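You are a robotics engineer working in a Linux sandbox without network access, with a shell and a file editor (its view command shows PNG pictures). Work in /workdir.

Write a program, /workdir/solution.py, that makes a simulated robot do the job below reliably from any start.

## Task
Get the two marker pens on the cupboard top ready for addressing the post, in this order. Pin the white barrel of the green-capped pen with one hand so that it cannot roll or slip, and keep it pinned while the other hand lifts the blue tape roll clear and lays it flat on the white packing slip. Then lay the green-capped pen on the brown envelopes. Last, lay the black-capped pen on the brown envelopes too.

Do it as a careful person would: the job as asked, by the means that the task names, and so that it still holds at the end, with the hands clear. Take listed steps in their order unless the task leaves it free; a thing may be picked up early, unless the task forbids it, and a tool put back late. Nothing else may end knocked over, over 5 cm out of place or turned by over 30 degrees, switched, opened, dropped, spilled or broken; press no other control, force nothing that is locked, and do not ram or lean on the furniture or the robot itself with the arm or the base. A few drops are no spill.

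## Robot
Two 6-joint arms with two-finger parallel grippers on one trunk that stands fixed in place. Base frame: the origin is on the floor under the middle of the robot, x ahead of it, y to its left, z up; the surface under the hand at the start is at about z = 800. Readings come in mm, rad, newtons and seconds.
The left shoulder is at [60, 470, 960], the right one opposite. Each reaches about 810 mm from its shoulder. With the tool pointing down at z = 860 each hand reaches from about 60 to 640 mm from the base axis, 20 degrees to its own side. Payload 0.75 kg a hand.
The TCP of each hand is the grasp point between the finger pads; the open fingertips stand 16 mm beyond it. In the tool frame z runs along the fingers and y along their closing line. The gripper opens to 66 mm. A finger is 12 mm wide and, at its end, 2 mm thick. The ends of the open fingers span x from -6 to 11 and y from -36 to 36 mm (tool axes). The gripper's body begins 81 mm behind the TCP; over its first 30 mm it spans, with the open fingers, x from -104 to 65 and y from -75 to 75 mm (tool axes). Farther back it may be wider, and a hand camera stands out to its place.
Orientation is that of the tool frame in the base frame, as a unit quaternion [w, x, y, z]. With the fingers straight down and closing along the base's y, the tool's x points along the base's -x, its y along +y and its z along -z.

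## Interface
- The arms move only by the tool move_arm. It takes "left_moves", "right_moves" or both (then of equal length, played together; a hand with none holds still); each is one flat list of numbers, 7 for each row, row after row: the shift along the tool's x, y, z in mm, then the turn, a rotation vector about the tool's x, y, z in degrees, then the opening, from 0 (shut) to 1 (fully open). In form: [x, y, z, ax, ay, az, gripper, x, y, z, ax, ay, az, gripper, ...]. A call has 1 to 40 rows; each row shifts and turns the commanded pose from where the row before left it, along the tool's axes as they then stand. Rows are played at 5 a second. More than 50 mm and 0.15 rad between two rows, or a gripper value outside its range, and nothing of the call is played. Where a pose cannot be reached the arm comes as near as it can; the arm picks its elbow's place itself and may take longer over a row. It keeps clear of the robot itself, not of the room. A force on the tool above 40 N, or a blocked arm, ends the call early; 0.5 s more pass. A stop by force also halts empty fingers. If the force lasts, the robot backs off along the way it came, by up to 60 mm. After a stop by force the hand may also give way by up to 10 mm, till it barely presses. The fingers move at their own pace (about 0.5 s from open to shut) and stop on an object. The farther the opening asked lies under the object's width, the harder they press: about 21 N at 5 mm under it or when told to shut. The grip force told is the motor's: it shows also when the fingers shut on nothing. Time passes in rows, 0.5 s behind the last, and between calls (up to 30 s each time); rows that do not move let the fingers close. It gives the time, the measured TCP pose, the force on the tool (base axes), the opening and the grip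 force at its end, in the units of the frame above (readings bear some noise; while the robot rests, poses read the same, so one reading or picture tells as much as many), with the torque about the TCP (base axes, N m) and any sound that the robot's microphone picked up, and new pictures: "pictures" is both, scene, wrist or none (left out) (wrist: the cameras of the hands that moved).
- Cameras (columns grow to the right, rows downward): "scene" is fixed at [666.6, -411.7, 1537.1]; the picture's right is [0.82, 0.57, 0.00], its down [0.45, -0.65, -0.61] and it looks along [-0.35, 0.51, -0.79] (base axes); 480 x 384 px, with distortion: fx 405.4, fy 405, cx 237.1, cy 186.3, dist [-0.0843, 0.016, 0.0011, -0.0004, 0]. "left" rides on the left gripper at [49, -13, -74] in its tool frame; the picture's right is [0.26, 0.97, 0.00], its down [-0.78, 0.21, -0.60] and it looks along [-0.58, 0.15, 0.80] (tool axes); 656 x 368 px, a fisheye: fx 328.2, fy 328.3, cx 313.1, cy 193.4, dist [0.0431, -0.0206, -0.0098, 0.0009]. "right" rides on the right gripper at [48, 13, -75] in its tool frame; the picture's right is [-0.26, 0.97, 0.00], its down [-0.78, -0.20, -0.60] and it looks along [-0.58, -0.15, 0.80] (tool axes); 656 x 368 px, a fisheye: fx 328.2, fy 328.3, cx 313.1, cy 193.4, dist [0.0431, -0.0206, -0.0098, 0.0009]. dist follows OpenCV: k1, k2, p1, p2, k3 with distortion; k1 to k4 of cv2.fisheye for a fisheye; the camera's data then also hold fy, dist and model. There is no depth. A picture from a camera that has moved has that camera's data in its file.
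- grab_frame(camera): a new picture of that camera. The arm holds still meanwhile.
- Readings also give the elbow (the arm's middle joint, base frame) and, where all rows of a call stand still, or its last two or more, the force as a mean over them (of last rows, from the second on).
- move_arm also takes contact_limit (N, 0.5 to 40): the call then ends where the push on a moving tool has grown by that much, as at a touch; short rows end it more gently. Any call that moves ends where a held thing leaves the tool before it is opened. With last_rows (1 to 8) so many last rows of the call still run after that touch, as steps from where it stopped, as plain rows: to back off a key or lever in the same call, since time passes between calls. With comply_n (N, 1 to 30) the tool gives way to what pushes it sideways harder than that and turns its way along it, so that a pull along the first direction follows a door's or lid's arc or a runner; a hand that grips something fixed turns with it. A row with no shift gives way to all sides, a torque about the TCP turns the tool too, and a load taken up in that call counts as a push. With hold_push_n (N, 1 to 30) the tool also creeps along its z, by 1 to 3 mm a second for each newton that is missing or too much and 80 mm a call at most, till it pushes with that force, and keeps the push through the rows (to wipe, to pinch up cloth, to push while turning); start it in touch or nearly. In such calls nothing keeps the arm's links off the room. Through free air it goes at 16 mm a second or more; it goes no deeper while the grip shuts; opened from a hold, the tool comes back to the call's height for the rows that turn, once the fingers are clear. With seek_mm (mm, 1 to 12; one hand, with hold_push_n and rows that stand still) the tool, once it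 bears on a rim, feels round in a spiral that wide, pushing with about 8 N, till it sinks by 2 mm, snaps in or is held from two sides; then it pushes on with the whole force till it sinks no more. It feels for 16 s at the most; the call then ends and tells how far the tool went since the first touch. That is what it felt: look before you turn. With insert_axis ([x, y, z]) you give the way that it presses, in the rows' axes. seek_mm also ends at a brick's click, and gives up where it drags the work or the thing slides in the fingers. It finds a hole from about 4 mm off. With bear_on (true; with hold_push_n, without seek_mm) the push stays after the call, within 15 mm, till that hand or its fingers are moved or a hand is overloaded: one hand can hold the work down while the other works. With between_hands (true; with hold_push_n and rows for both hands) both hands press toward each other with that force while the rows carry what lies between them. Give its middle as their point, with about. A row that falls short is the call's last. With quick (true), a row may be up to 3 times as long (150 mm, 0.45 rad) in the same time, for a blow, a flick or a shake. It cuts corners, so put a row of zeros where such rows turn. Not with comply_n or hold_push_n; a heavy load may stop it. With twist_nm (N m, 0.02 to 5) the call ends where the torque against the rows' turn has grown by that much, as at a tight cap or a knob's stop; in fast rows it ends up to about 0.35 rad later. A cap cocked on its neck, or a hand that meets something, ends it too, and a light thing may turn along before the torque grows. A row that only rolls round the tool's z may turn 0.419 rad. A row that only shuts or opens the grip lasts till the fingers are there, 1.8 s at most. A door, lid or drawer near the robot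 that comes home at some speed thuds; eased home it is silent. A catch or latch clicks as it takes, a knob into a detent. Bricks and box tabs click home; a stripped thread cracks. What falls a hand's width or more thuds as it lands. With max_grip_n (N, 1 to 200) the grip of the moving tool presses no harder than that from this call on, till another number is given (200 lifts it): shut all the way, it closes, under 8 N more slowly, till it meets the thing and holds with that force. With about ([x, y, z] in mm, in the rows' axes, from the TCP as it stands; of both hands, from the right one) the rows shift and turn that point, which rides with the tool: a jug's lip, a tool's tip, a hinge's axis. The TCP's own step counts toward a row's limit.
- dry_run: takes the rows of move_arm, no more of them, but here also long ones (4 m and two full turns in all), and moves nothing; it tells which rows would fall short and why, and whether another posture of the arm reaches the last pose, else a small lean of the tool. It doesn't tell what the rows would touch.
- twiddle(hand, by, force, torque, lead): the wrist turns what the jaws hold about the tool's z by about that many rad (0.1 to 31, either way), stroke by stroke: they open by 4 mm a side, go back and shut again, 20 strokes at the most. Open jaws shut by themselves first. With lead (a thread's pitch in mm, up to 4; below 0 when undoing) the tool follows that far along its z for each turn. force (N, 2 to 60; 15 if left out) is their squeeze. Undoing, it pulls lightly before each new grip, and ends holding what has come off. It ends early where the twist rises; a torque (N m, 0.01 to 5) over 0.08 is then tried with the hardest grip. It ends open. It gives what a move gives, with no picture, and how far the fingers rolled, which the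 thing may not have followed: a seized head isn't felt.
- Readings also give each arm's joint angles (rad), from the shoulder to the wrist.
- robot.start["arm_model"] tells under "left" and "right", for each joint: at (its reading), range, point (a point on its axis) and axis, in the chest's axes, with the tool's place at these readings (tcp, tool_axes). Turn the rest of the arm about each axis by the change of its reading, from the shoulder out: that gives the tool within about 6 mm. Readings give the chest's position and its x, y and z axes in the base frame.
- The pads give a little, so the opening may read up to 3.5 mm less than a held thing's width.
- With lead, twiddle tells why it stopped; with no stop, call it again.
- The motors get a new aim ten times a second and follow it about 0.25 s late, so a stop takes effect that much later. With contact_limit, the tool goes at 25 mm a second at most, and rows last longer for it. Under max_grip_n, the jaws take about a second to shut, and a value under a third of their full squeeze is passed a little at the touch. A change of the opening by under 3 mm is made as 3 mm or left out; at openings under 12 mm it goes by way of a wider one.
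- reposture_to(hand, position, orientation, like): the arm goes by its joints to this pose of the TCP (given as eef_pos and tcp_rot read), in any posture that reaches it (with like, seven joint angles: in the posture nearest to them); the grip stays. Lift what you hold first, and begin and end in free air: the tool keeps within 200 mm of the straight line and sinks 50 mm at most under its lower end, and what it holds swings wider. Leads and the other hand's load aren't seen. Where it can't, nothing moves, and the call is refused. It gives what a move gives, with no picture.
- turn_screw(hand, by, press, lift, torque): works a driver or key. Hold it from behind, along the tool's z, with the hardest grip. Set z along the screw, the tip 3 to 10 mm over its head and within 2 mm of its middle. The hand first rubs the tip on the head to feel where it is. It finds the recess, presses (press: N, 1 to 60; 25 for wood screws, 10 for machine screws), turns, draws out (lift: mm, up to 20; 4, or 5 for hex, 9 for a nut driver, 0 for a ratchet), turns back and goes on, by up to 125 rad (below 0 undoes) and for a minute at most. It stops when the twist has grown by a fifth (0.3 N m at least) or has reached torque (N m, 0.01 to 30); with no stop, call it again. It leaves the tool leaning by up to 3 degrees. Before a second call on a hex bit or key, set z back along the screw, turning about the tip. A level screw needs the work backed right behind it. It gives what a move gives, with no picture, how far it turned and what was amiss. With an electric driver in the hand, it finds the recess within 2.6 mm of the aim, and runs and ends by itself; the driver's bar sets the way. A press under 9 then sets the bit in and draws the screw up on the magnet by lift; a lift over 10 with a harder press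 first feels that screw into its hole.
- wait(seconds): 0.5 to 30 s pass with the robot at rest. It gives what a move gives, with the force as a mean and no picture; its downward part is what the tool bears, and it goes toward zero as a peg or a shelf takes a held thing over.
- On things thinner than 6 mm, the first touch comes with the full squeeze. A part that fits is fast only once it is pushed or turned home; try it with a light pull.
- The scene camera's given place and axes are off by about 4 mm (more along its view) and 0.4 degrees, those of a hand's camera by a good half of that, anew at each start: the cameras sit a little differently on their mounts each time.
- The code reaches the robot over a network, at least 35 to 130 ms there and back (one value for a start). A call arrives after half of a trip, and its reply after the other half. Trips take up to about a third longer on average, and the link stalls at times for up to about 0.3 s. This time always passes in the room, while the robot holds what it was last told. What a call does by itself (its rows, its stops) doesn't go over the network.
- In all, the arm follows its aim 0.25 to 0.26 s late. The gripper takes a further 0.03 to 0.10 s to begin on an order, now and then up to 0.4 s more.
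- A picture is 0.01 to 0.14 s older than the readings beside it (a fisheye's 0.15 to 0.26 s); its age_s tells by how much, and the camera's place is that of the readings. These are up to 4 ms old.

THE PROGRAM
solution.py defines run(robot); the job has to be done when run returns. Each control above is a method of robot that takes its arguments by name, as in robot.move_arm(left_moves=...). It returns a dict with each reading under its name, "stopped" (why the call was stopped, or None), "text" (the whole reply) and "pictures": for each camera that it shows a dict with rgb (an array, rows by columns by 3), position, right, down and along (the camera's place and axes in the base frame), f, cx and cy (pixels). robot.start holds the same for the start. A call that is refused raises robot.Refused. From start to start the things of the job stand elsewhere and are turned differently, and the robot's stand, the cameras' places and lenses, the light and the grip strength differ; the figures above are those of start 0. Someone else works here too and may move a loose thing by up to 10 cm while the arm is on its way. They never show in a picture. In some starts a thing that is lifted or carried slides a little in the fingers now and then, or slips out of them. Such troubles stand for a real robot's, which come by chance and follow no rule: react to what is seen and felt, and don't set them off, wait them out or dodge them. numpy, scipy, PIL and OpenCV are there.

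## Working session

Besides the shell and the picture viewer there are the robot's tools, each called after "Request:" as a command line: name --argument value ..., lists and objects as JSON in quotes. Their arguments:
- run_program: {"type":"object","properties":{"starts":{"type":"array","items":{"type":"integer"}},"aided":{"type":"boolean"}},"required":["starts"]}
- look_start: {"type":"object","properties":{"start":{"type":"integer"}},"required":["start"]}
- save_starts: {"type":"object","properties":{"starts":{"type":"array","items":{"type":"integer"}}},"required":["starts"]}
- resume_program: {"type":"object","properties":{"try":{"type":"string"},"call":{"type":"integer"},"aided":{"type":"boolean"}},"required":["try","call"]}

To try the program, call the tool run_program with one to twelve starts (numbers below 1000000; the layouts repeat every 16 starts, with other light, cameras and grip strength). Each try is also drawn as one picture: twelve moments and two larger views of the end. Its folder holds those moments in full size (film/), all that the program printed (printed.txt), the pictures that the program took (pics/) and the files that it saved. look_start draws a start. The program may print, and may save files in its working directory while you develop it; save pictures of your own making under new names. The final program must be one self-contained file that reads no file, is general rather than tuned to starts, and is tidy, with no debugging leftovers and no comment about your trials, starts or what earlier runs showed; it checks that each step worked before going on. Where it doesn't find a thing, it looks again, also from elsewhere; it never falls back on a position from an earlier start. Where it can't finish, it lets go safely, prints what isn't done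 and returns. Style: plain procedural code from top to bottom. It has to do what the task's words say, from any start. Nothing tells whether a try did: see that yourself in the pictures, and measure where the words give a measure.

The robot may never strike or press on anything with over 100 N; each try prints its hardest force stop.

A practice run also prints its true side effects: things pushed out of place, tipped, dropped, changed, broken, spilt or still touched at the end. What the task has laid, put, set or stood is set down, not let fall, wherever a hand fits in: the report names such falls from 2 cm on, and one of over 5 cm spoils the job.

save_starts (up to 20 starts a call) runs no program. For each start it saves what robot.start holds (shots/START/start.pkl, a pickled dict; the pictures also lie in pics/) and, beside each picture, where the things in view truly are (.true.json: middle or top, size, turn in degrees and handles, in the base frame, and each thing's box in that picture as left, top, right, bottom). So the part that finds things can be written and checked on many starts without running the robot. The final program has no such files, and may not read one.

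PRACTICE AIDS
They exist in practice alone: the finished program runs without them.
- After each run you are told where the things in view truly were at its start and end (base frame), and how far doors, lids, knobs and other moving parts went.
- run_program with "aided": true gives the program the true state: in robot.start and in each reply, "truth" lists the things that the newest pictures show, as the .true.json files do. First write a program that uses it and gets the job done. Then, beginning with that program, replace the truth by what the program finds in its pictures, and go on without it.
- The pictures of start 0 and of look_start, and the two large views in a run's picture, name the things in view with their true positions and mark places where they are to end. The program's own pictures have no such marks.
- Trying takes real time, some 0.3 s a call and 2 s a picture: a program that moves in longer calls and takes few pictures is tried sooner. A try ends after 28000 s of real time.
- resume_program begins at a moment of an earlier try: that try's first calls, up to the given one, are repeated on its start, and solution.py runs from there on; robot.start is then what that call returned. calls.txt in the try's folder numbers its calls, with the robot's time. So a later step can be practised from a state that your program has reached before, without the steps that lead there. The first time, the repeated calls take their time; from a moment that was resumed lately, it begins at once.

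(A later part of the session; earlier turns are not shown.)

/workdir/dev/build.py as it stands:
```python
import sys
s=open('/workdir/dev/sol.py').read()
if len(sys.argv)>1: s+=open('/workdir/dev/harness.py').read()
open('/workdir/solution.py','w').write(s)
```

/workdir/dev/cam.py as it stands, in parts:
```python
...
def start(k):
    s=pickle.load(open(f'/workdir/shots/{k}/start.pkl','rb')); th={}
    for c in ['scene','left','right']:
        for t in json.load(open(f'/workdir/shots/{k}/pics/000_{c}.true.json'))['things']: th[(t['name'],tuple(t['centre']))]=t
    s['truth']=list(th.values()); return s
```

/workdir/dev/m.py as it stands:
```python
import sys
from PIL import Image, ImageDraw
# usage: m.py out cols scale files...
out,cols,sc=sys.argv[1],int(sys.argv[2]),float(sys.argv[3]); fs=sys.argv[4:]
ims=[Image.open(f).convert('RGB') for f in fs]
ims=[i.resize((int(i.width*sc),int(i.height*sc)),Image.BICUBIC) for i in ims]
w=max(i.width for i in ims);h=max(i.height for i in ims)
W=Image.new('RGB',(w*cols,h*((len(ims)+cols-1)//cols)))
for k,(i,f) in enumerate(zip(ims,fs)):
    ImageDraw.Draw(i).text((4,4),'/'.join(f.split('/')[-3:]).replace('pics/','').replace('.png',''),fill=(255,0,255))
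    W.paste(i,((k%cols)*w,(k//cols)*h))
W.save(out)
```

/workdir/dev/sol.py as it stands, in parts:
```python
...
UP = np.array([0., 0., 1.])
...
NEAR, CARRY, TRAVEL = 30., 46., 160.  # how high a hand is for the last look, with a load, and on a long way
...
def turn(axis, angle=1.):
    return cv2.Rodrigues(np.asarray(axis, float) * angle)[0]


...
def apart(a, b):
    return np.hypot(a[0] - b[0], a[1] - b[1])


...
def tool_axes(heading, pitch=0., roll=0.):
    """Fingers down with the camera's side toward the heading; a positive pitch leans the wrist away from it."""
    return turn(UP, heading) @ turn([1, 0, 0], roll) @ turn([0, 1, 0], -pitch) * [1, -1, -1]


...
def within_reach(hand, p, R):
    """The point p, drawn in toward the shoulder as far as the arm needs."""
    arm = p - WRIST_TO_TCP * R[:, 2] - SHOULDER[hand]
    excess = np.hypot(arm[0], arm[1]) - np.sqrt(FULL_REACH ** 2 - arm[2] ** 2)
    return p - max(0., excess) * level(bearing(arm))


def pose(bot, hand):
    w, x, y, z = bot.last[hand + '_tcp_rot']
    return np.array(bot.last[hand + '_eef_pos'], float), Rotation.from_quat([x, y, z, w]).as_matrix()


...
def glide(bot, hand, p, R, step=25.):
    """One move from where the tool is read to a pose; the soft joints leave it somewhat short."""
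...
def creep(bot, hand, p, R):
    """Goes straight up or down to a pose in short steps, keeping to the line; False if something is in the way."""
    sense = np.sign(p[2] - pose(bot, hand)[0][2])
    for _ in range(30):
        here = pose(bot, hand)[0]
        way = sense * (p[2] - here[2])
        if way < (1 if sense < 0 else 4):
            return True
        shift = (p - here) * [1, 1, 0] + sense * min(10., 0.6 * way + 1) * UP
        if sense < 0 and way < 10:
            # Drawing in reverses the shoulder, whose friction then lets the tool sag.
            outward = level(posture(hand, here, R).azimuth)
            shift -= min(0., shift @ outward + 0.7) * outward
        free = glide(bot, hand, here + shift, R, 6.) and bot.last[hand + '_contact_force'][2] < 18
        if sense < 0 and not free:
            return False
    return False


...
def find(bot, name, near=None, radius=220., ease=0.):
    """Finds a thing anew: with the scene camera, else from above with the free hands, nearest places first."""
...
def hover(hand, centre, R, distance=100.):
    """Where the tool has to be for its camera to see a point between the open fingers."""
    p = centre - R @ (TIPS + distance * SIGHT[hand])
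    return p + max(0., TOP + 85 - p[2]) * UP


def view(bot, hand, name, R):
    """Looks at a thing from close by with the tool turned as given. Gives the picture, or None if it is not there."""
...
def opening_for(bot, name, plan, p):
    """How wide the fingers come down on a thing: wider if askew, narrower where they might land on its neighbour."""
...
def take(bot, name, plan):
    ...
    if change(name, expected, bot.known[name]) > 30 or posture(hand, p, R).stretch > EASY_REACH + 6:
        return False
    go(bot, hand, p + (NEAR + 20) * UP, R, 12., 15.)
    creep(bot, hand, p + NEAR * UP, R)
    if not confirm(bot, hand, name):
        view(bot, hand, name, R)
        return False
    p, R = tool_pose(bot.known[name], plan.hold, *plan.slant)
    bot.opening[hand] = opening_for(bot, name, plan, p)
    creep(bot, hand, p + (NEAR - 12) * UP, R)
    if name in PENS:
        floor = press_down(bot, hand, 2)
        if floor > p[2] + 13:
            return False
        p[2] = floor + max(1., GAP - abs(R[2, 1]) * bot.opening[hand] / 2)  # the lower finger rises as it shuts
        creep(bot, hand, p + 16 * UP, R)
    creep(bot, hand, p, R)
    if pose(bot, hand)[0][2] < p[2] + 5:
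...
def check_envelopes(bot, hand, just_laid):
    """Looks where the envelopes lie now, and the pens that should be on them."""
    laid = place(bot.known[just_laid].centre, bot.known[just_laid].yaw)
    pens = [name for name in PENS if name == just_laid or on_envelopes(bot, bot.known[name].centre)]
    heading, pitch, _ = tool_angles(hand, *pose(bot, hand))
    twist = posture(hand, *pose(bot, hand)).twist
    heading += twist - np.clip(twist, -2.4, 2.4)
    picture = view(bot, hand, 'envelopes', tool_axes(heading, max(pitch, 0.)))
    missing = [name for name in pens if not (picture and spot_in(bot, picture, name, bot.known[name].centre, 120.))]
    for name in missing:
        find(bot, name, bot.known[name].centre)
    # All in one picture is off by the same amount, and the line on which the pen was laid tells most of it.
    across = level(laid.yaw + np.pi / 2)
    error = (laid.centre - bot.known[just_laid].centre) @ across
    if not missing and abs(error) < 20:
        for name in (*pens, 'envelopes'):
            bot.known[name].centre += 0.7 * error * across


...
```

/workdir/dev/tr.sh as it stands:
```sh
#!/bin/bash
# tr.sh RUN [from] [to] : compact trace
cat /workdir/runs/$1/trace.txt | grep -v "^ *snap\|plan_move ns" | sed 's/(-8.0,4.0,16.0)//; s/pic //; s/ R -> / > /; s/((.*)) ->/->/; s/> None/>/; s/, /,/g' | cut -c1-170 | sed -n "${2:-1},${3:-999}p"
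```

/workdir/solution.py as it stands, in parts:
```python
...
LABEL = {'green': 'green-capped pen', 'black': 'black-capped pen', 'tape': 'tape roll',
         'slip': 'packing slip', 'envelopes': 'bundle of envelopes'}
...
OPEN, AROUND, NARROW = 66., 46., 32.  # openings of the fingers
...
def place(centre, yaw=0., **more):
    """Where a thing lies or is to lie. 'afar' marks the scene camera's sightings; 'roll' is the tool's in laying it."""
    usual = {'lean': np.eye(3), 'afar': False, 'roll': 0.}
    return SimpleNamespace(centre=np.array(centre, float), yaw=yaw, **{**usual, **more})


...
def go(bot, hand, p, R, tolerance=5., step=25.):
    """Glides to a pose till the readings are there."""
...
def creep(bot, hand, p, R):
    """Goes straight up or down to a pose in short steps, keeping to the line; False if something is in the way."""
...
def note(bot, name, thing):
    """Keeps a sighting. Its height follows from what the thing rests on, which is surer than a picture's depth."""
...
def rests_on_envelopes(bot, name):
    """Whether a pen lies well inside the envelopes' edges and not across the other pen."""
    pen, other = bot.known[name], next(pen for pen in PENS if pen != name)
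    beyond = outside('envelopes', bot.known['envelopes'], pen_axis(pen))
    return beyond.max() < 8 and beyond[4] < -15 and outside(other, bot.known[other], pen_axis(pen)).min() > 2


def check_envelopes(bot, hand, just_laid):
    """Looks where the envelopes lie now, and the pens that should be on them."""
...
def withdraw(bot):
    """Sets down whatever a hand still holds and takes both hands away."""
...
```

```bash
cd /workdir/dev && cp sol.py sol_v10.py && python - <<'E'
s=open('sol.py').read()
def rep(a,b):
    global s
    assert s.count(a)==1,a
    s=s.replace(a,b)
rep('''    sense = np.sign(p[2] - pose(bot, hand)[0][2])
    for _ in range(30):''','''    start = pose(bot, hand)[0]
    sense = np.sign(p[2] - start[2])
    for _ in range(30):''')
rep('''        shift = (p - here) * [1, 1, 0] + sense * min(10., 0.6 * way + 1) * UP
''','''        line = start if sense > 0 and here[2] < start[2] + 5 else p  # a finger that still touches would drag things
        shift = (line - here) * [1, 1, 0] + sense * min(10., 0.6 * way + 1) * UP
''')
rep('''    bot.opening[hand] = opening_for(bot, name, plan, p)
''','''    if apart(p, pose(bot, hand)[0]) > 8:
        glide(bot, hand, p + NEAR * UP, R, 6.)
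    bot.opening[hand] = opening_for(bot, name, plan, p)
''')
rep('''    picture = view(bot, hand, 'envelopes', tool_axes(heading, max(pitch, 0.)))
''','''    R = tool_axes(heading, max(pitch, 0.))
    p = hover(hand, bot.known['envelopes'].centre, R, 120.)
    R = turn(np.cross(R[:, 2], p - within_reach(hand, p, R)) / 320) @ R  # leans outward where the arm falls short
    picture = view(bot, hand, 'envelopes', R)
''')
rep('''    for name in missing:
        find(bot, name, bot.known[name].centre)
''','''    for name in missing:
        view(bot, hand, name, R)
''')
open('sol.py','w').write(s)
E
cat tail2.py; cat tail3.py; sed -n 1,200p fake.py | head -150
```

```text
def _run(robot):
    bot = SimpleNamespace(robot=robot, last=robot.start, opening={'left': OPEN, 'right': OPEN},
                          known={}, doubted={name: [] for name in LABEL}, offset=np.zeros(3),
                          pinning=None, first_place=np.array([400.,39,809]), failed_grips=[])
    for n in ('envelopes','black'): find(bot,n)
    note(bot,'tape',place(SLIP)); note(bot,'slip',place(SLIP)); bot.known['tape'].afar=True
    find(bot,'green',bot.known['envelopes'].centre,100.)
    try: lay_pen(bot,'black')
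    except Unfinished as e: print(e)
    withdraw(bot)

_sp=scene_place; _n=[0]
def scene_place(bot,name):
    _n[0]+=1
    if _n[0]==2:
        for h in OTHER: park(bot,h)
        old=bot.known['tape']; c=old.centre+[-70,40,0]
        sp=[(0.,place(c,np.radians(y))) for y in range(0,360,15)]
        for _ in range(3):
            _,pl=plan_move(bot,'left','tape',sp)
            if take(bot,'tape',pl) and bring(bot,'tape',pl,lambda:sp): break
        bot.known['tape']=old
    return _sp(bot,name)
"""Kinematic stand-in: checks plans, twist, reach and clearance offline."""
import sys,time,pickle,copy
import numpy as np, sol as S
from cam import start
from tv import truths
from scipy.spatial.transform import Rotation as Rot
from multiprocessing import Pool
def hp(p,R):
    half = np.array([[2.5, 25, 16], [-10, 35, -15], [15, 35, -15], [65, 25, -72],[30, 75, -81], [-30, 75, -81], [-115, 32, -85], [-115, 32, -150]])
    return p + np.vstack([half, half * [1, -1, 1]]) @ R.T
class Fake:
    class Refused(Exception): pass
    def __init__(s,k,seed=None):
        st=start(k); T=truths(st); s.T={n:S.place(t['centre'],np.radians(t['yaw']) if n!='tape' else 0.) for n,t in T.items()}
        s.T['tape'].lean=S.turn([1,0,0],-.19)
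        off=s.T['green'].centre-[400,39,809]; s.off=off
        s.clutter={'sponge':(off+[440,-300,0],52,832),'bottle':(off+[680,-340,0],45,1070),'stack':(off+[720,356,0],56,896),'stack2':(off+[720,468,0],56,896)}
        s.note=''
        if seed and seed>=1000:
            rng=np.random.default_rng(seed)
            pts=lambda n,c:c.centre+np.array([[u,v,0] for u in np.linspace(-1,1,9)*(S.OUTLINE[n][0]+S.OUTLINE[n][2]) for v in np.linspace(-1,1,5)*(S.OUTLINE[n][1]+S.OUTLINE[n][2])])@S.turn(S.UP,c.yaw).T
            for n in('envelopes','slip','black'): z=s.T.pop(n).centre[2]; setattr(s,n,z)
            for n,lo,hi,lim in(('envelopes',(425,-170),(575,-85),650),('slip',(400,205),(575,385),620),('black',(510,-50),(665,130),720)):
                while 1:
                    c=S.place([*(rng.uniform(lo,hi)+off[:2]),getattr(s,n)],rng.uniform(-np.pi,np.pi)); P=pts(n,c)
                    if min(S.apart(c.centre,h) for h in S.SHOULDER.values())<lim and P[:,0].min()>310+off[0] and all(S.outside(m,o,P).min()>15 for m,o in s.T.items()) and all(np.hypot(*(P-q)[:,:2].T).min()>r_+10 for q,r_,_ in s.clutter.values()): break
                s.T[n]=c
            s.note=' '.join(f'{n[0]}{s.T[n].centre[:2].round().astype(int).tolist()},{np.degrees(s.T[n].yaw):.0f}' for n in('envelopes','black')).replace(', ',',')
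        elif seed and seed>=500:
            rng=np.random.default_rng(seed)
            while 1:
                c=S.place([rng.uniform(660,735)+off[0]*.5,rng.uniform(-110,110)+off[1]*.5,809],rng.uniform(-np.pi,np.pi)); P=S.pen_axis(c)
                if P[:,0].max()<770+off[0] and S.apart(c.centre,s.T['black'].centre)<135 and all(S.outside(m,o,P).min()>20 for m,o in s.T.items() if m!='black'): break
                if rng.uniform()<.001: c=s.T['black']; break
            s.T['black']=c; s.note=f'far {c.centre[:2].round()} {np.degrees(c.yaw):.0f}'
        elif seed:
            rng=np.random.default_rng(seed); n=rng.choice(['black','black','slip','envelopes']); t=s.T[n]
            for _ in range(500):
                c=S.place(t.centre+rng.uniform(50,100)*S.level(rng.uniform(0,7)),t.yaw+rng.uniform(-.4,.4))
                a,b,r=S.OUTLINE[n]; P=c.centre+np.array([[u,v,0] for u in np.linspace(-a-r,a+r,7) for v in np.linspace(-b-r,b+r,5)])@S.turn(S.UP,c.yaw).T
                if P[:,0].min()>305+off[0] and P[:,0].max()<770+off[0] and all(S.outside(m,o,P).min()>12 for m,o in s.T.items() if m!=n) and all(np.hypot(*(P-q)[:,:2].T).min()>r_+10 for q,r_,_ in s.clutter.values()):
                    s.T[n]=c; s.note=f'{n}->{c.centre[:2].round()} {np.degrees(c.yaw):.0f}'; break
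        s.P={h:(np.array(st[h+'_eef_pos'],float),Rot.from_quat(np.roll(st[h+'_tcp_rot'],-1)).as_matrix()) for h in S.OTHER}
        s.w={'left':66,'right':66}; s.held={}; s.start=s.reply(); s.calls=0; s.worst={}; s.ev=[]
    def reply(s):
        r={'stopped':None}
        for h,(p,R) in s.P.items(): r.update({h+'_eef_pos':list(p),h+'_tcp_rot':np.roll(Rot.from_matrix(R).as_quat(),1),h+'_width':s.w[h],h+'_contact_force':[0,0,0]})
        return r
    def low(s,k,v):
        if v<s.worst.get(k,(1e9,))[0]: s.worst[k]=(round(float(v),2),s.calls)
    def move_arm(s,left_moves=None,right_moves=None,hold_push_n=None,**o):
        s.calls+=1; h='left' if left_moves else 'right'; rows=np.reshape(left_moves or right_moves,(-1,7)); p,R=s.P[h]
        assert len(rows)<=40
        for r in rows:
            assert np.linalg.norm(r[:3])<=50 and np.radians(np.linalg.norm(r[3:6]))<=.15 and 0<=r[6]<=1,r
            p=p+R@r[:3]; R=R@S.turn(np.radians(r[3:6])); a=S.posture(h,p,R)
            s.low('twist',3.05-abs(a.twist)); s.low('bend',a.bend); s.low('swivel',3.14-abs(a.swivel)); s.low('reach',606-a.stretch); s.low('close',a.stretch)
            H=np.vstack([hp(p,R),p-200*R[:,2]])
            if h in s.held:
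                n,d,M=s.held[h]; t=s.T[n]; t.centre=p+R@d; A=R@M
                if n!='tape': t.yaw=S.bearing(A[:,0]); H=np.vstack([H,t.centre+np.outer([-67,67],A[:,0])-9*S.UP])
                else: t.lean=A
            for k,(c,rad,top) in s.clutter.items(): s.low(k[:5],np.maximum(np.hypot(*(H-c)[:,:2].T)-rad,H[:,2]-top).min())
            s.low('wall',780+s.off[0]-H[:,0].max()); s.low('table',H[[3,4,5,6,11,12,13,14],2].min()-800)
            s.low('hands',S.hand_gap(p+S.HAND_POINTS@R.T,*s.P[S.OTHER[h]]))
            for k,t in s.T.items():
                if k!='slip' and not any(k==v[0] for v in s.held.values()):
                    B=H[[3,4,5,6,11,12,13,14]]; s.low('bulk',np.maximum(S.outside(k,t,B),B[:,2]-t.centre[2]-S.HEIGHT[k]/2).min())
            w=r[6]*66
            if w==0 and h not in s.held and not getattr(s,'drawing',0):
                tip=p+R@S.TIPS
                for n in('green','black','tape'):
                    if (-20<S.outside(n,s.T[n],tip)<0 if n=='tape' else S.outside(n,s.T[n],tip)<0) and tip[2]<s.T[n].centre[2]+3:
                        t=s.T[n]; x=np.cross(S.UP,R[:,1]); y0=t.yaw
                        if n!='tape': u=(t.centre-tip)@S.level(t.yaw); t.yaw+=(S.bearing(x)-t.yaw+np.pi/2)%np.pi-np.pi/2; t.centre=np.array([*(tip+u*S.level(t.yaw))[:2],t.centre[2]])
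                        s.held[h]=(n,R.T@(t.centre-p),R.T@t.lean@S.turn(S.UP,t.yaw)); ang=np.degrees(S.tool_angles(h,p,R))
                        s.ev.append(f'{n[0]}{h[0].upper()}(p{ang[1]:.0f} s{np.degrees(y0-t.yaw):.0f} r{ang[2]:.0f} o{np.linalg.norm((t.centre-tip)[:2]):.0f} d{a.stretch:.0f} t{a.twist:.1f}'); break
            elif w>0 and h in s.held:
                n=s.held.pop(h)[0]; e=s.T['envelopes']; s.ev[-1]+=f'>{a.twist:.1f}'+(f' m{-S.outside("envelopes",e,S.pen_axis(s.T[n])).max():.0f}' if n!='tape' and S.outside('envelopes',e,s.T[n].centre)<0 else '')+')'
            s.w[h]=15.7 if h in s.held else w
        if hold_push_n:
            if h in s.held:
                n=s.held[h][0]; t=s.T[n]; dz=800+S.HEIGHT[n]/2+14*(S.outside('envelopes',s.T['envelopes'],t.centre)<0)-t.centre[2]; t.centre=t.centre+dz*S.UP
            else: H=hp(p,R); dz=800+14*(S.outside('envelopes',s.T['envelopes'],p)<0)-H[:,2].min()+5.5*abs(R[2,0])
            p=p+dz*S.UP
        s.P[h]=(p,R); return s.reply()
def seen(bot,n): S.note(bot,n,copy.deepcopy(bot.robot.T[n])); return True
S.snap=lambda bot,c:{'a':1}
S.sighting=lambda bot,pic,n,*a,**k:(lambda t:(setattr(t,'score',.7),t)[1])(copy.deepcopy(bot.robot.T[n]))
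S.search=lambda *a,**k:S.place(S.UP,score=.7)
S.confirm=lambda bot,h,n:seen(bot,n)
S.slip_under_tape=lambda bot,p:copy.deepcopy(bot.robot.T['slip'])
_draw=S.draw_nearer
def draw(bot,n):
    r=bot.robot; c=r.calls; t=r.T[n]; r.drawing=1; _draw(bot,n); r.drawing=0
    if r.calls>c:
        h=min(S.OTHER,key=lambda h:min(S.apart(e,S.SHOULDER[h]) for e in S.pen_axis(t))); t.centre=t.centre+45*S.level(S.bearing(S.SHOULDER[h]-t.centre)); seen(bot,n); r.ev.append('DRAW')
S.draw_nearer=draw
LIM=dict(twist=.15,bend=.25,swivel=1.3,reach=5,close=260,spong=10,bottl=30,stack=25,wall=25,table=25,hands=35,bulk=10)
def one(a):
    r=Fake(*a); out=[]; S.print=lambda *x:out.append(' '.join(x)); t0=time.time(); S.run(r)
    return f"{a} {r.note} n{r.calls} {time.time()-t0:.0f}s {' '.join(r.ev[2:] if a[1] and 'slip' not in r.note else r.ev)} {[o for o in out if not o.startswith('All done')] or ''} { {k:v for k,v in r.worst.items() if v[0]<LIM[k]} or ''}"
if __name__=='__main__':
    jobs=[(k,None) for k in range(16)] if len(sys.argv)<2 else [(k%16,k+1) for k in (range(int(sys.argv[1]),int(sys.argv[2])) if len(sys.argv)>2 else [int(a)-1 for a in sys.argv[1].split(',')])]
    for l in Pool(2).imap(one,jobs): print(l,flush=True)
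```

```bash
cd /workdir/dev && export OMP_NUM_THREADS=1 && time python fake.py | sed 's/.*s g[RL]/g/' | cut -c1-260; time python fake.py 1000 1048 | grep "{\|\[\'" | sed 's/s g[RL].*)/ /' | cut -c1-200
```

```text
g(p20 s0 r0 o34 d526 t2.3 tL(p-3 s0 r-11 o45 d440 t2.3>1.9)>2.3) gR(p20 s-0 r0 o2 d554 t2.4>0.7 m35) bR(p-39 s30 r6 o14 d581 t-1.0>1.8 m35)  
g(p30 s0 r0 o34 d570 t2.2 tL(p-5 s0 r-9 o45 d443 t2.2>1.7)>2.2) gR(p-30 s10 r0 o13 d579 t-0.7>1.2 m35) bL(p36 s-20 r6 o1 d570 t-2.2>-1.6) bR(p-30 s0 r0 o2 d563 t-0.7>1.1 m35)  {'table': (15.06, 124)}
g(p20 s-0 r0 o34 d526 t2.3 tL(p-3 s0 r-11 o45 d440 t2.3>2.1)>2.3) gR(p-20 s0 r0 o2 d558 t-0.8>0.9 m35) bL(p29 s-10 r6 o14 d581 t-1.9>-2.2) bR(p10 s-0 r0 o1 d559 t2.2>0.6 m35)  
g(p20 s-0 r0 o34 d526 t2.3 tL(p-3 s0 r11 o45 d461 t-0.3>-0.2)>2.3) gR(p-20 s0 r0 o2 d558 t-0.8>0.9 m35) bL(p29 s0 r0 o2 d577 t2.3>2.1) bR(p10 s-0 r-0 o1 d548 t-1.7>-2.4 m35)  
g(p20 s0 r0 o34 d526 t2.3 tL(p-3 s0 r-11 o45 d440 t2.3>2.2)>2.3) gR(p-20 s0 r0 o2 d558 t-0.8>0.3 m35) bL(p29 s10 r-6 o1 d573 t1.8>1.8) bR(p-10 s0 r0 o1 d539 t1.0>0.4 m35)  
g(p20 s0 r0 o34 d489 t2.2 tL(p-3 s0 r-11 o45 d474 t2.2>2.3)>2.2) gR(p10 s-0 r0 o1 d544 t2.4>0.7 m35) bR(p29 s0 r0 o2 d570 t-2.6>-1.7 m35)  
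g(p20 s0 r0 o34 d489 t2.2 tL(p-3 s0 r-11 o45 d474 t2.2>1.2)>2.2) gR(p-10 s-0 r0 o1 d547 t-0.7>0.7 m35) bR(p-30 s0 r6 o1 d543 t-0.6>1.3 m35)  
g(p20 s0 r0 o34 d526 t2.3 tL(p-3 s0 r-11 o45 d440 t2.3>1.2)>2.3) gR(p-20 s0 r0 o2 d558 t-0.8>1.0 m35) bR(p-30 s10 r0 o43 d580 t-0.4>1.4 m35)  
g(p20 s-0 r0 o34 d526 t2.3 tL(p-3 s0 r-11 o45 d440 t2.3>2.2)>2.3) gR(p-20 s0 r0 o2 d558 t-0.8>1.0 m35) bL(p36 s-10 r0 o28 d573 t2.5>1.8) bR(p10 s-0 r-0 o1 d548 t-1.7>-2.3 m35)  {'table': (15.88, 118)}
g(p20 s0 r-0 o34 d465 t1.9 tL(p-5 s0 r-9 o45 d578 t1.8>2.0)>1.9) gR(p-20 s0 r0 o2 d488 t-1.2>0.3 m35) bR(p36 s-10 r6 o29 d584 t-2.1>-1.7 m35)  {'twist': (0.14, 144), 'table': (15.06, 117)}
g(p20 s0 r-0 o34 d465 t1.9 tL(p-5 s0 r-9 o45 d578 t1.8>1.9)>1.9) gR(p-20 s0 r0 o2 d488 t-1.2>0.3 m35) bR(p-39 s0 r6 o1 d577 t-0.7>1.5 m35)  
g(p20 s0 r0 o34 d489 t2.2 tL(p-3 s0 r-11 o45 d474 t2.2>2.2)>2.2) gR(p20 s0 r0 o2 d516 t2.2>2.3 m35) bL(p-30 s0 r0 o2 d533 t0.7>0.1) bR(p20 s-0 r0 o2 d500 t1.6>2.2 m35)  
g(p20 s-0 r-0 o34 d526 t2.3 tL(p-3 s0 r11 o45 d462 t-0.3>-0.2)>2.3) gR(p20 s-0 r-0 o2 d554 t2.4>1.7 m34) bL(p29 s10 r0 o2 d572 t2.1>2.2) bR(p20 s10 r0 o2 d548 t1.2>1.8 m35)  
g(p20 s0 r0 o34 d526 t2.3 tL(p-3 s0 r11 o45 d462 t-0.3>0.1)>2.3) gR(p-20 s0 r0 o2 d558 t-0.8>0.8 m35) bL(p10 s0 r6 o1 d554 t-1.9>-2.2) bR(p-20 s0 r0 o2 d551 t-0.6>0.9 m35)  
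g(p20 s-0 r0 o34 d526 t2.3 tL(p-3 s0 r-11 o45 d440 t2.3>2.0)>2.3) gR(p-20 s-0 r0 o2 d558 t-0.8>1.0 m35) bL(p36 s-0 r0 o13 d569 t2.5>1.5) bR(p20 s0 r0 o2 d545 t-1.9>-2.1 m35)  {'table': (15.88, 120)}
g(p30 s0 r0 o34 d570 t2.2 tL(p-5 s0 r-9 o45 d443 t2.2>1.4)>2.2) gR(p-30 s10 r0 o13 d579 t-0.7>1.2 m35) bL(p29 s10 r-6 o1 d575 t2.1>1.9) bR(p29 s-10 r0 o2 d553 t-2.1>-2.0 m35)  
(9, 1002) e[533,-291],20 b[617,-22],-78 n189 15 }
(12, 1005) e[476,-90],-119 b[658,84],-120 n216 6 }
(15, 1008) e[582,-98],-50 b[589,174],-17 n191 34 }
(1, 1010) e[536,-72],-150 b[691,128],-155 n193 6 }
(4, 1013) e[492,-109],-94 b[664,84],110 n191 3 }
(5, 1014) e[574,-177],-96 b[598,37],-13 n189 13 }
(6, 1015) e[566,-159],72 b[637,52],45 n148 9 }
(12, 1021) e[481,-163],177 b[624,91],-159 n191 4 }
(13, 1022) e[522,-126],87 b[644,76],-122 n194 5 }
(15, 1024) e[523,-98],-47 b[697,146],65 n215 16 }
(5, 1030) e[511,-136],70 b[593,44],163 n189 4 }
(8, 1033) e[549,-96],151 b[604,2],-37 n192 20 }
(9, 1034) e[622,-306],-152 b[574,-172],4 n146 10 }
(11, 1036) e[469,-152],-1 b[615,52],-164 n189 3 }
(12, 1037) e[493,-121],92 b[559,29],115 n191 4 }
(13, 1038) e[474,-162],-38 b[626,119],134 n193 4 }
(14, 1039) e[555,-129],19 b[614,69],94 n189 13 }
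(15, 1040) e[577,-102],119 b[674,106],-37 n191 37 }
(6, 1047) e[508,-184],-61 b[569,38],121 n191 5 }
real	0m48.249s
user	1m27.652s
sys	0m0.114s

real	3m38.463s
user	6m57.751s
sys	0m0.185s
```

```bash
cd /workdir/dev && export OMP_NUM_THREADS=1 && (python fake.py 1000 1096 > f11.txt 2>&1 &) ; cat > tail4.py <<'E'

def _run(robot):
    bot = SimpleNamespace(robot=robot, last=robot.start, opening={'left': OPEN, 'right': 55.5},
                          known={}, doubted={name: [] for name in LABEL}, offset=np.zeros(3),
                          pinning=None, first_place=np.array([400.,39,809]), failed_grips=[])
    _B[0]=bot
    note(bot,'envelopes',place([557,-99,807],np.radians(101)))
    note(bot,'green',place([548,-102,823],np.radians(95)))
    note(bot,'black',place([594,-109,823],np.radians(99)))
    R=pose(bot,'right')[1]; p=np.array([597.4,-163.5,828.])
    creep(bot,'right',p+16*UP,R)
    creep(bot,'right',p,R)
    creep(bot,'right',p+30*UP,R)
    go(bot,'right',p+60*UP,tool_axes(np.radians(100),np.radians(20)))
    check_envelopes(bot,'right','black')
    print(rests_on_envelopes(bot,'black'),rests_on_envelopes(bot,'green'),{k:v.centre.round() for k,v in bot.known.items()})
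    withdraw(bot)
E
python build.py debug && cat tail4.py >> ../solution.py
```

```text
(no output)
```

Request:
resume_program --try "029_start5020" --call 312

```text
start 5020: the program ran to its end; ended at 484 s after 27 calls; force stops 0; side effects: none; picture: runs/035_start5020/film.png
truly, at the start (base frame, mm): marker pen middle [400.0, 39.0, 809.0], turned 90.0 degrees; masking tape middle [401.0, 98.0, 822.0], turned -89.0 degrees; packing slip middle [415.0, 260.0, 800.0], turned 153.0 degrees; bundle of envelopes middle [557.0, -100.0, 807.0], turned 101.0 degrees; marker pen middle [601.0, 124.0, 809.0], turned -159.0 degrees; sponge middle [440.0, -300.0, 816.0]; packing tape roll middle [720.0, 356.0, 872.0], turned -90.0 degrees; right packing cupboard door middle [307.0, -153.0, 640.0], turned to 0.0 degrees (shut 0.0, open 108.0); left packing cupboard door middle [307.0, 393.0, 640.0], turned to 0.0 degrees (shut 0.0, open 108.0); packing tape roll middle [720.0, 356.0, 824.0], turned -90.0 degrees
truly, at the end (base frame, mm): marker pen middle [545.0, -102.0, 823.0], turned 94.0 degrees; masking tape middle [409.0, 255.0, 813.0], turned -88.0 degrees; packing slip middle [415.0, 260.0, 800.0], turned 153.0 degrees; bundle of envelopes middle [555.0, -99.0, 807.0], turned 100.0 degrees; marker pen middle [597.0, -108.0, 823.0], turned 101.0 degrees; sponge middle [440.0, -300.0, 816.0]; right packing cupboard door middle [307.0, -153.0, 640.0], turned to 0.0 degrees (shut 0.0, open 108.0); left packing cupboard door middle [307.0, 393.0, 640.0], turned to 0.0 degrees (shut 0.0, open 108.0)
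truly, parts that move: right packing cupboard door turns from 0 (shut) to 108 (open) degrees: 0 at the start, 0 to 0 on the way, 0 at the end; left packing cupboard door turns from 0 (shut) to 108 (open) degrees: 0 at the start, 0 to 0 on the way, 0 at the end; spray bottle trigger turns from 0 (shut) to 20 (open) degrees: -0 at the start, -0 to -0 on the way, -0 at the end
True True {'envelopes': array([ 557., -107.,  807.]), 'green': array([ 545., -106.,  823.]), 'black': array([ 598., -109.,  823.])}
```

```bash
cd /workdir/dev && ./tr.sh 035_start5020; python m.py v.png 2 1 ../runs/029_start5020/pics/323_right.png $(ls ../runs/035_start5020/pics/*_right.png | tail -1)
```

```text
creep right [597,-164,844] > True @[599.1,-163.1,848.0] [82,30,-7] F[25,10,-4] w55.5 t458 #6
creep right [597,-164,828] > True @[598.5,-162.4,827.3] [82,29,-6] F[-16,-7,4] w55.5 t464 #13
creep right [597,-164,858] > True @[597.2,-162.8,856.1] [83,30,-7] F[21,10,-6] w55.5 t470 #19
check_envelopes right black {
 travel right [555,-74,949] > @[545.9,-78.8,950.9] [98,22,-6] F[2,1,-8] w65.6 t475 #23
 search envelopes [557,-99,807] 170.0  doubted=() -> <[567,-105,799] y104 s0.68> 
 search green [558,-108,823] 120.0  doubted=() -> <[554,-106,825] y96 s0.92> 
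 fit green <[554,-106,825] y96 s0.92> -> <[554,-104,821] y98 a0.83> 
 search black [604,-115,823] 120.0  doubted=() -> <[608,-109,825] y104 s0.87> 
 fit black <[608,-109,825] y104 s0.87> -> <[608,-108,822] y104 a0.79> 
} check_envelopes -> 
rests_on_envelopes black -> True 
rests_on_envelopes green -> True 
withdraw  {
 travel right [230,-200,1020] > @[226.9,-202.2,1026.0] [181,0,-1] F[0,3,3] w65.6 t484 #27
} withdraw -> 
```

View /workdir/dev/v.png

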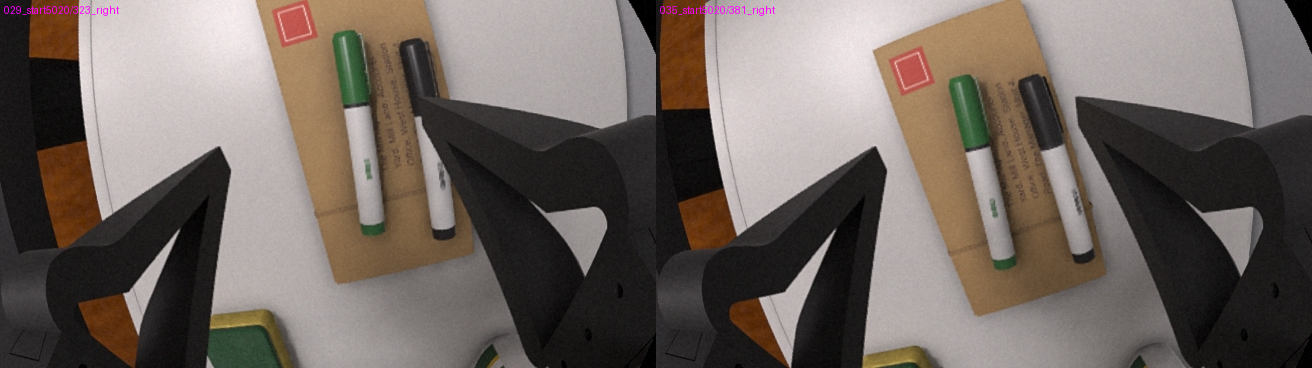

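```bash
cd /workdir/dev && sleep 300; wc -l f11.txt; grep -o "^([0-9, ]*)\|{.*}\|\['.*'\]" f11.txt | tr '\n' ' ' | sed 's/ (\([0-9]*, 1[0-9][0-9][0-9]\))/\n(\1)/g' | grep "{\|\[" | grep -v "^([0-9, ]*) {'table': ([12][0-9]\.[0-9]*, [0-9]*)} *$"; cp sol.py sol_v11.py; python build.py debug
```

```text
87 f11.txt
(12, 1005) {'bend': (0.11, 125), 'table': (10.05, 124)}
(15, 1024) {'bend': (0.12, 125), 'table': (10.05, 124)}
(9, 1034) {'twist': (0.13, 92)}
(13, 1038) {'twist': (-0.03, 115), 'table': (15.88, 124)}
(15, 1040) {'bend': (0.24, 114), 'table': (18.49, 15)}
(6, 1047) {'twist': (0.09, 113), 'table': (15.88, 122)}
(13, 1070) {'bulk': (7.52, 127)}
(14, 1071) {'twist': (-0.03, 111), 'table': (15.88, 120)}
(0, 1073) {'twist': (0.11, 115)}
(13, 1086) {'bottl': (24.17, 146)}
```

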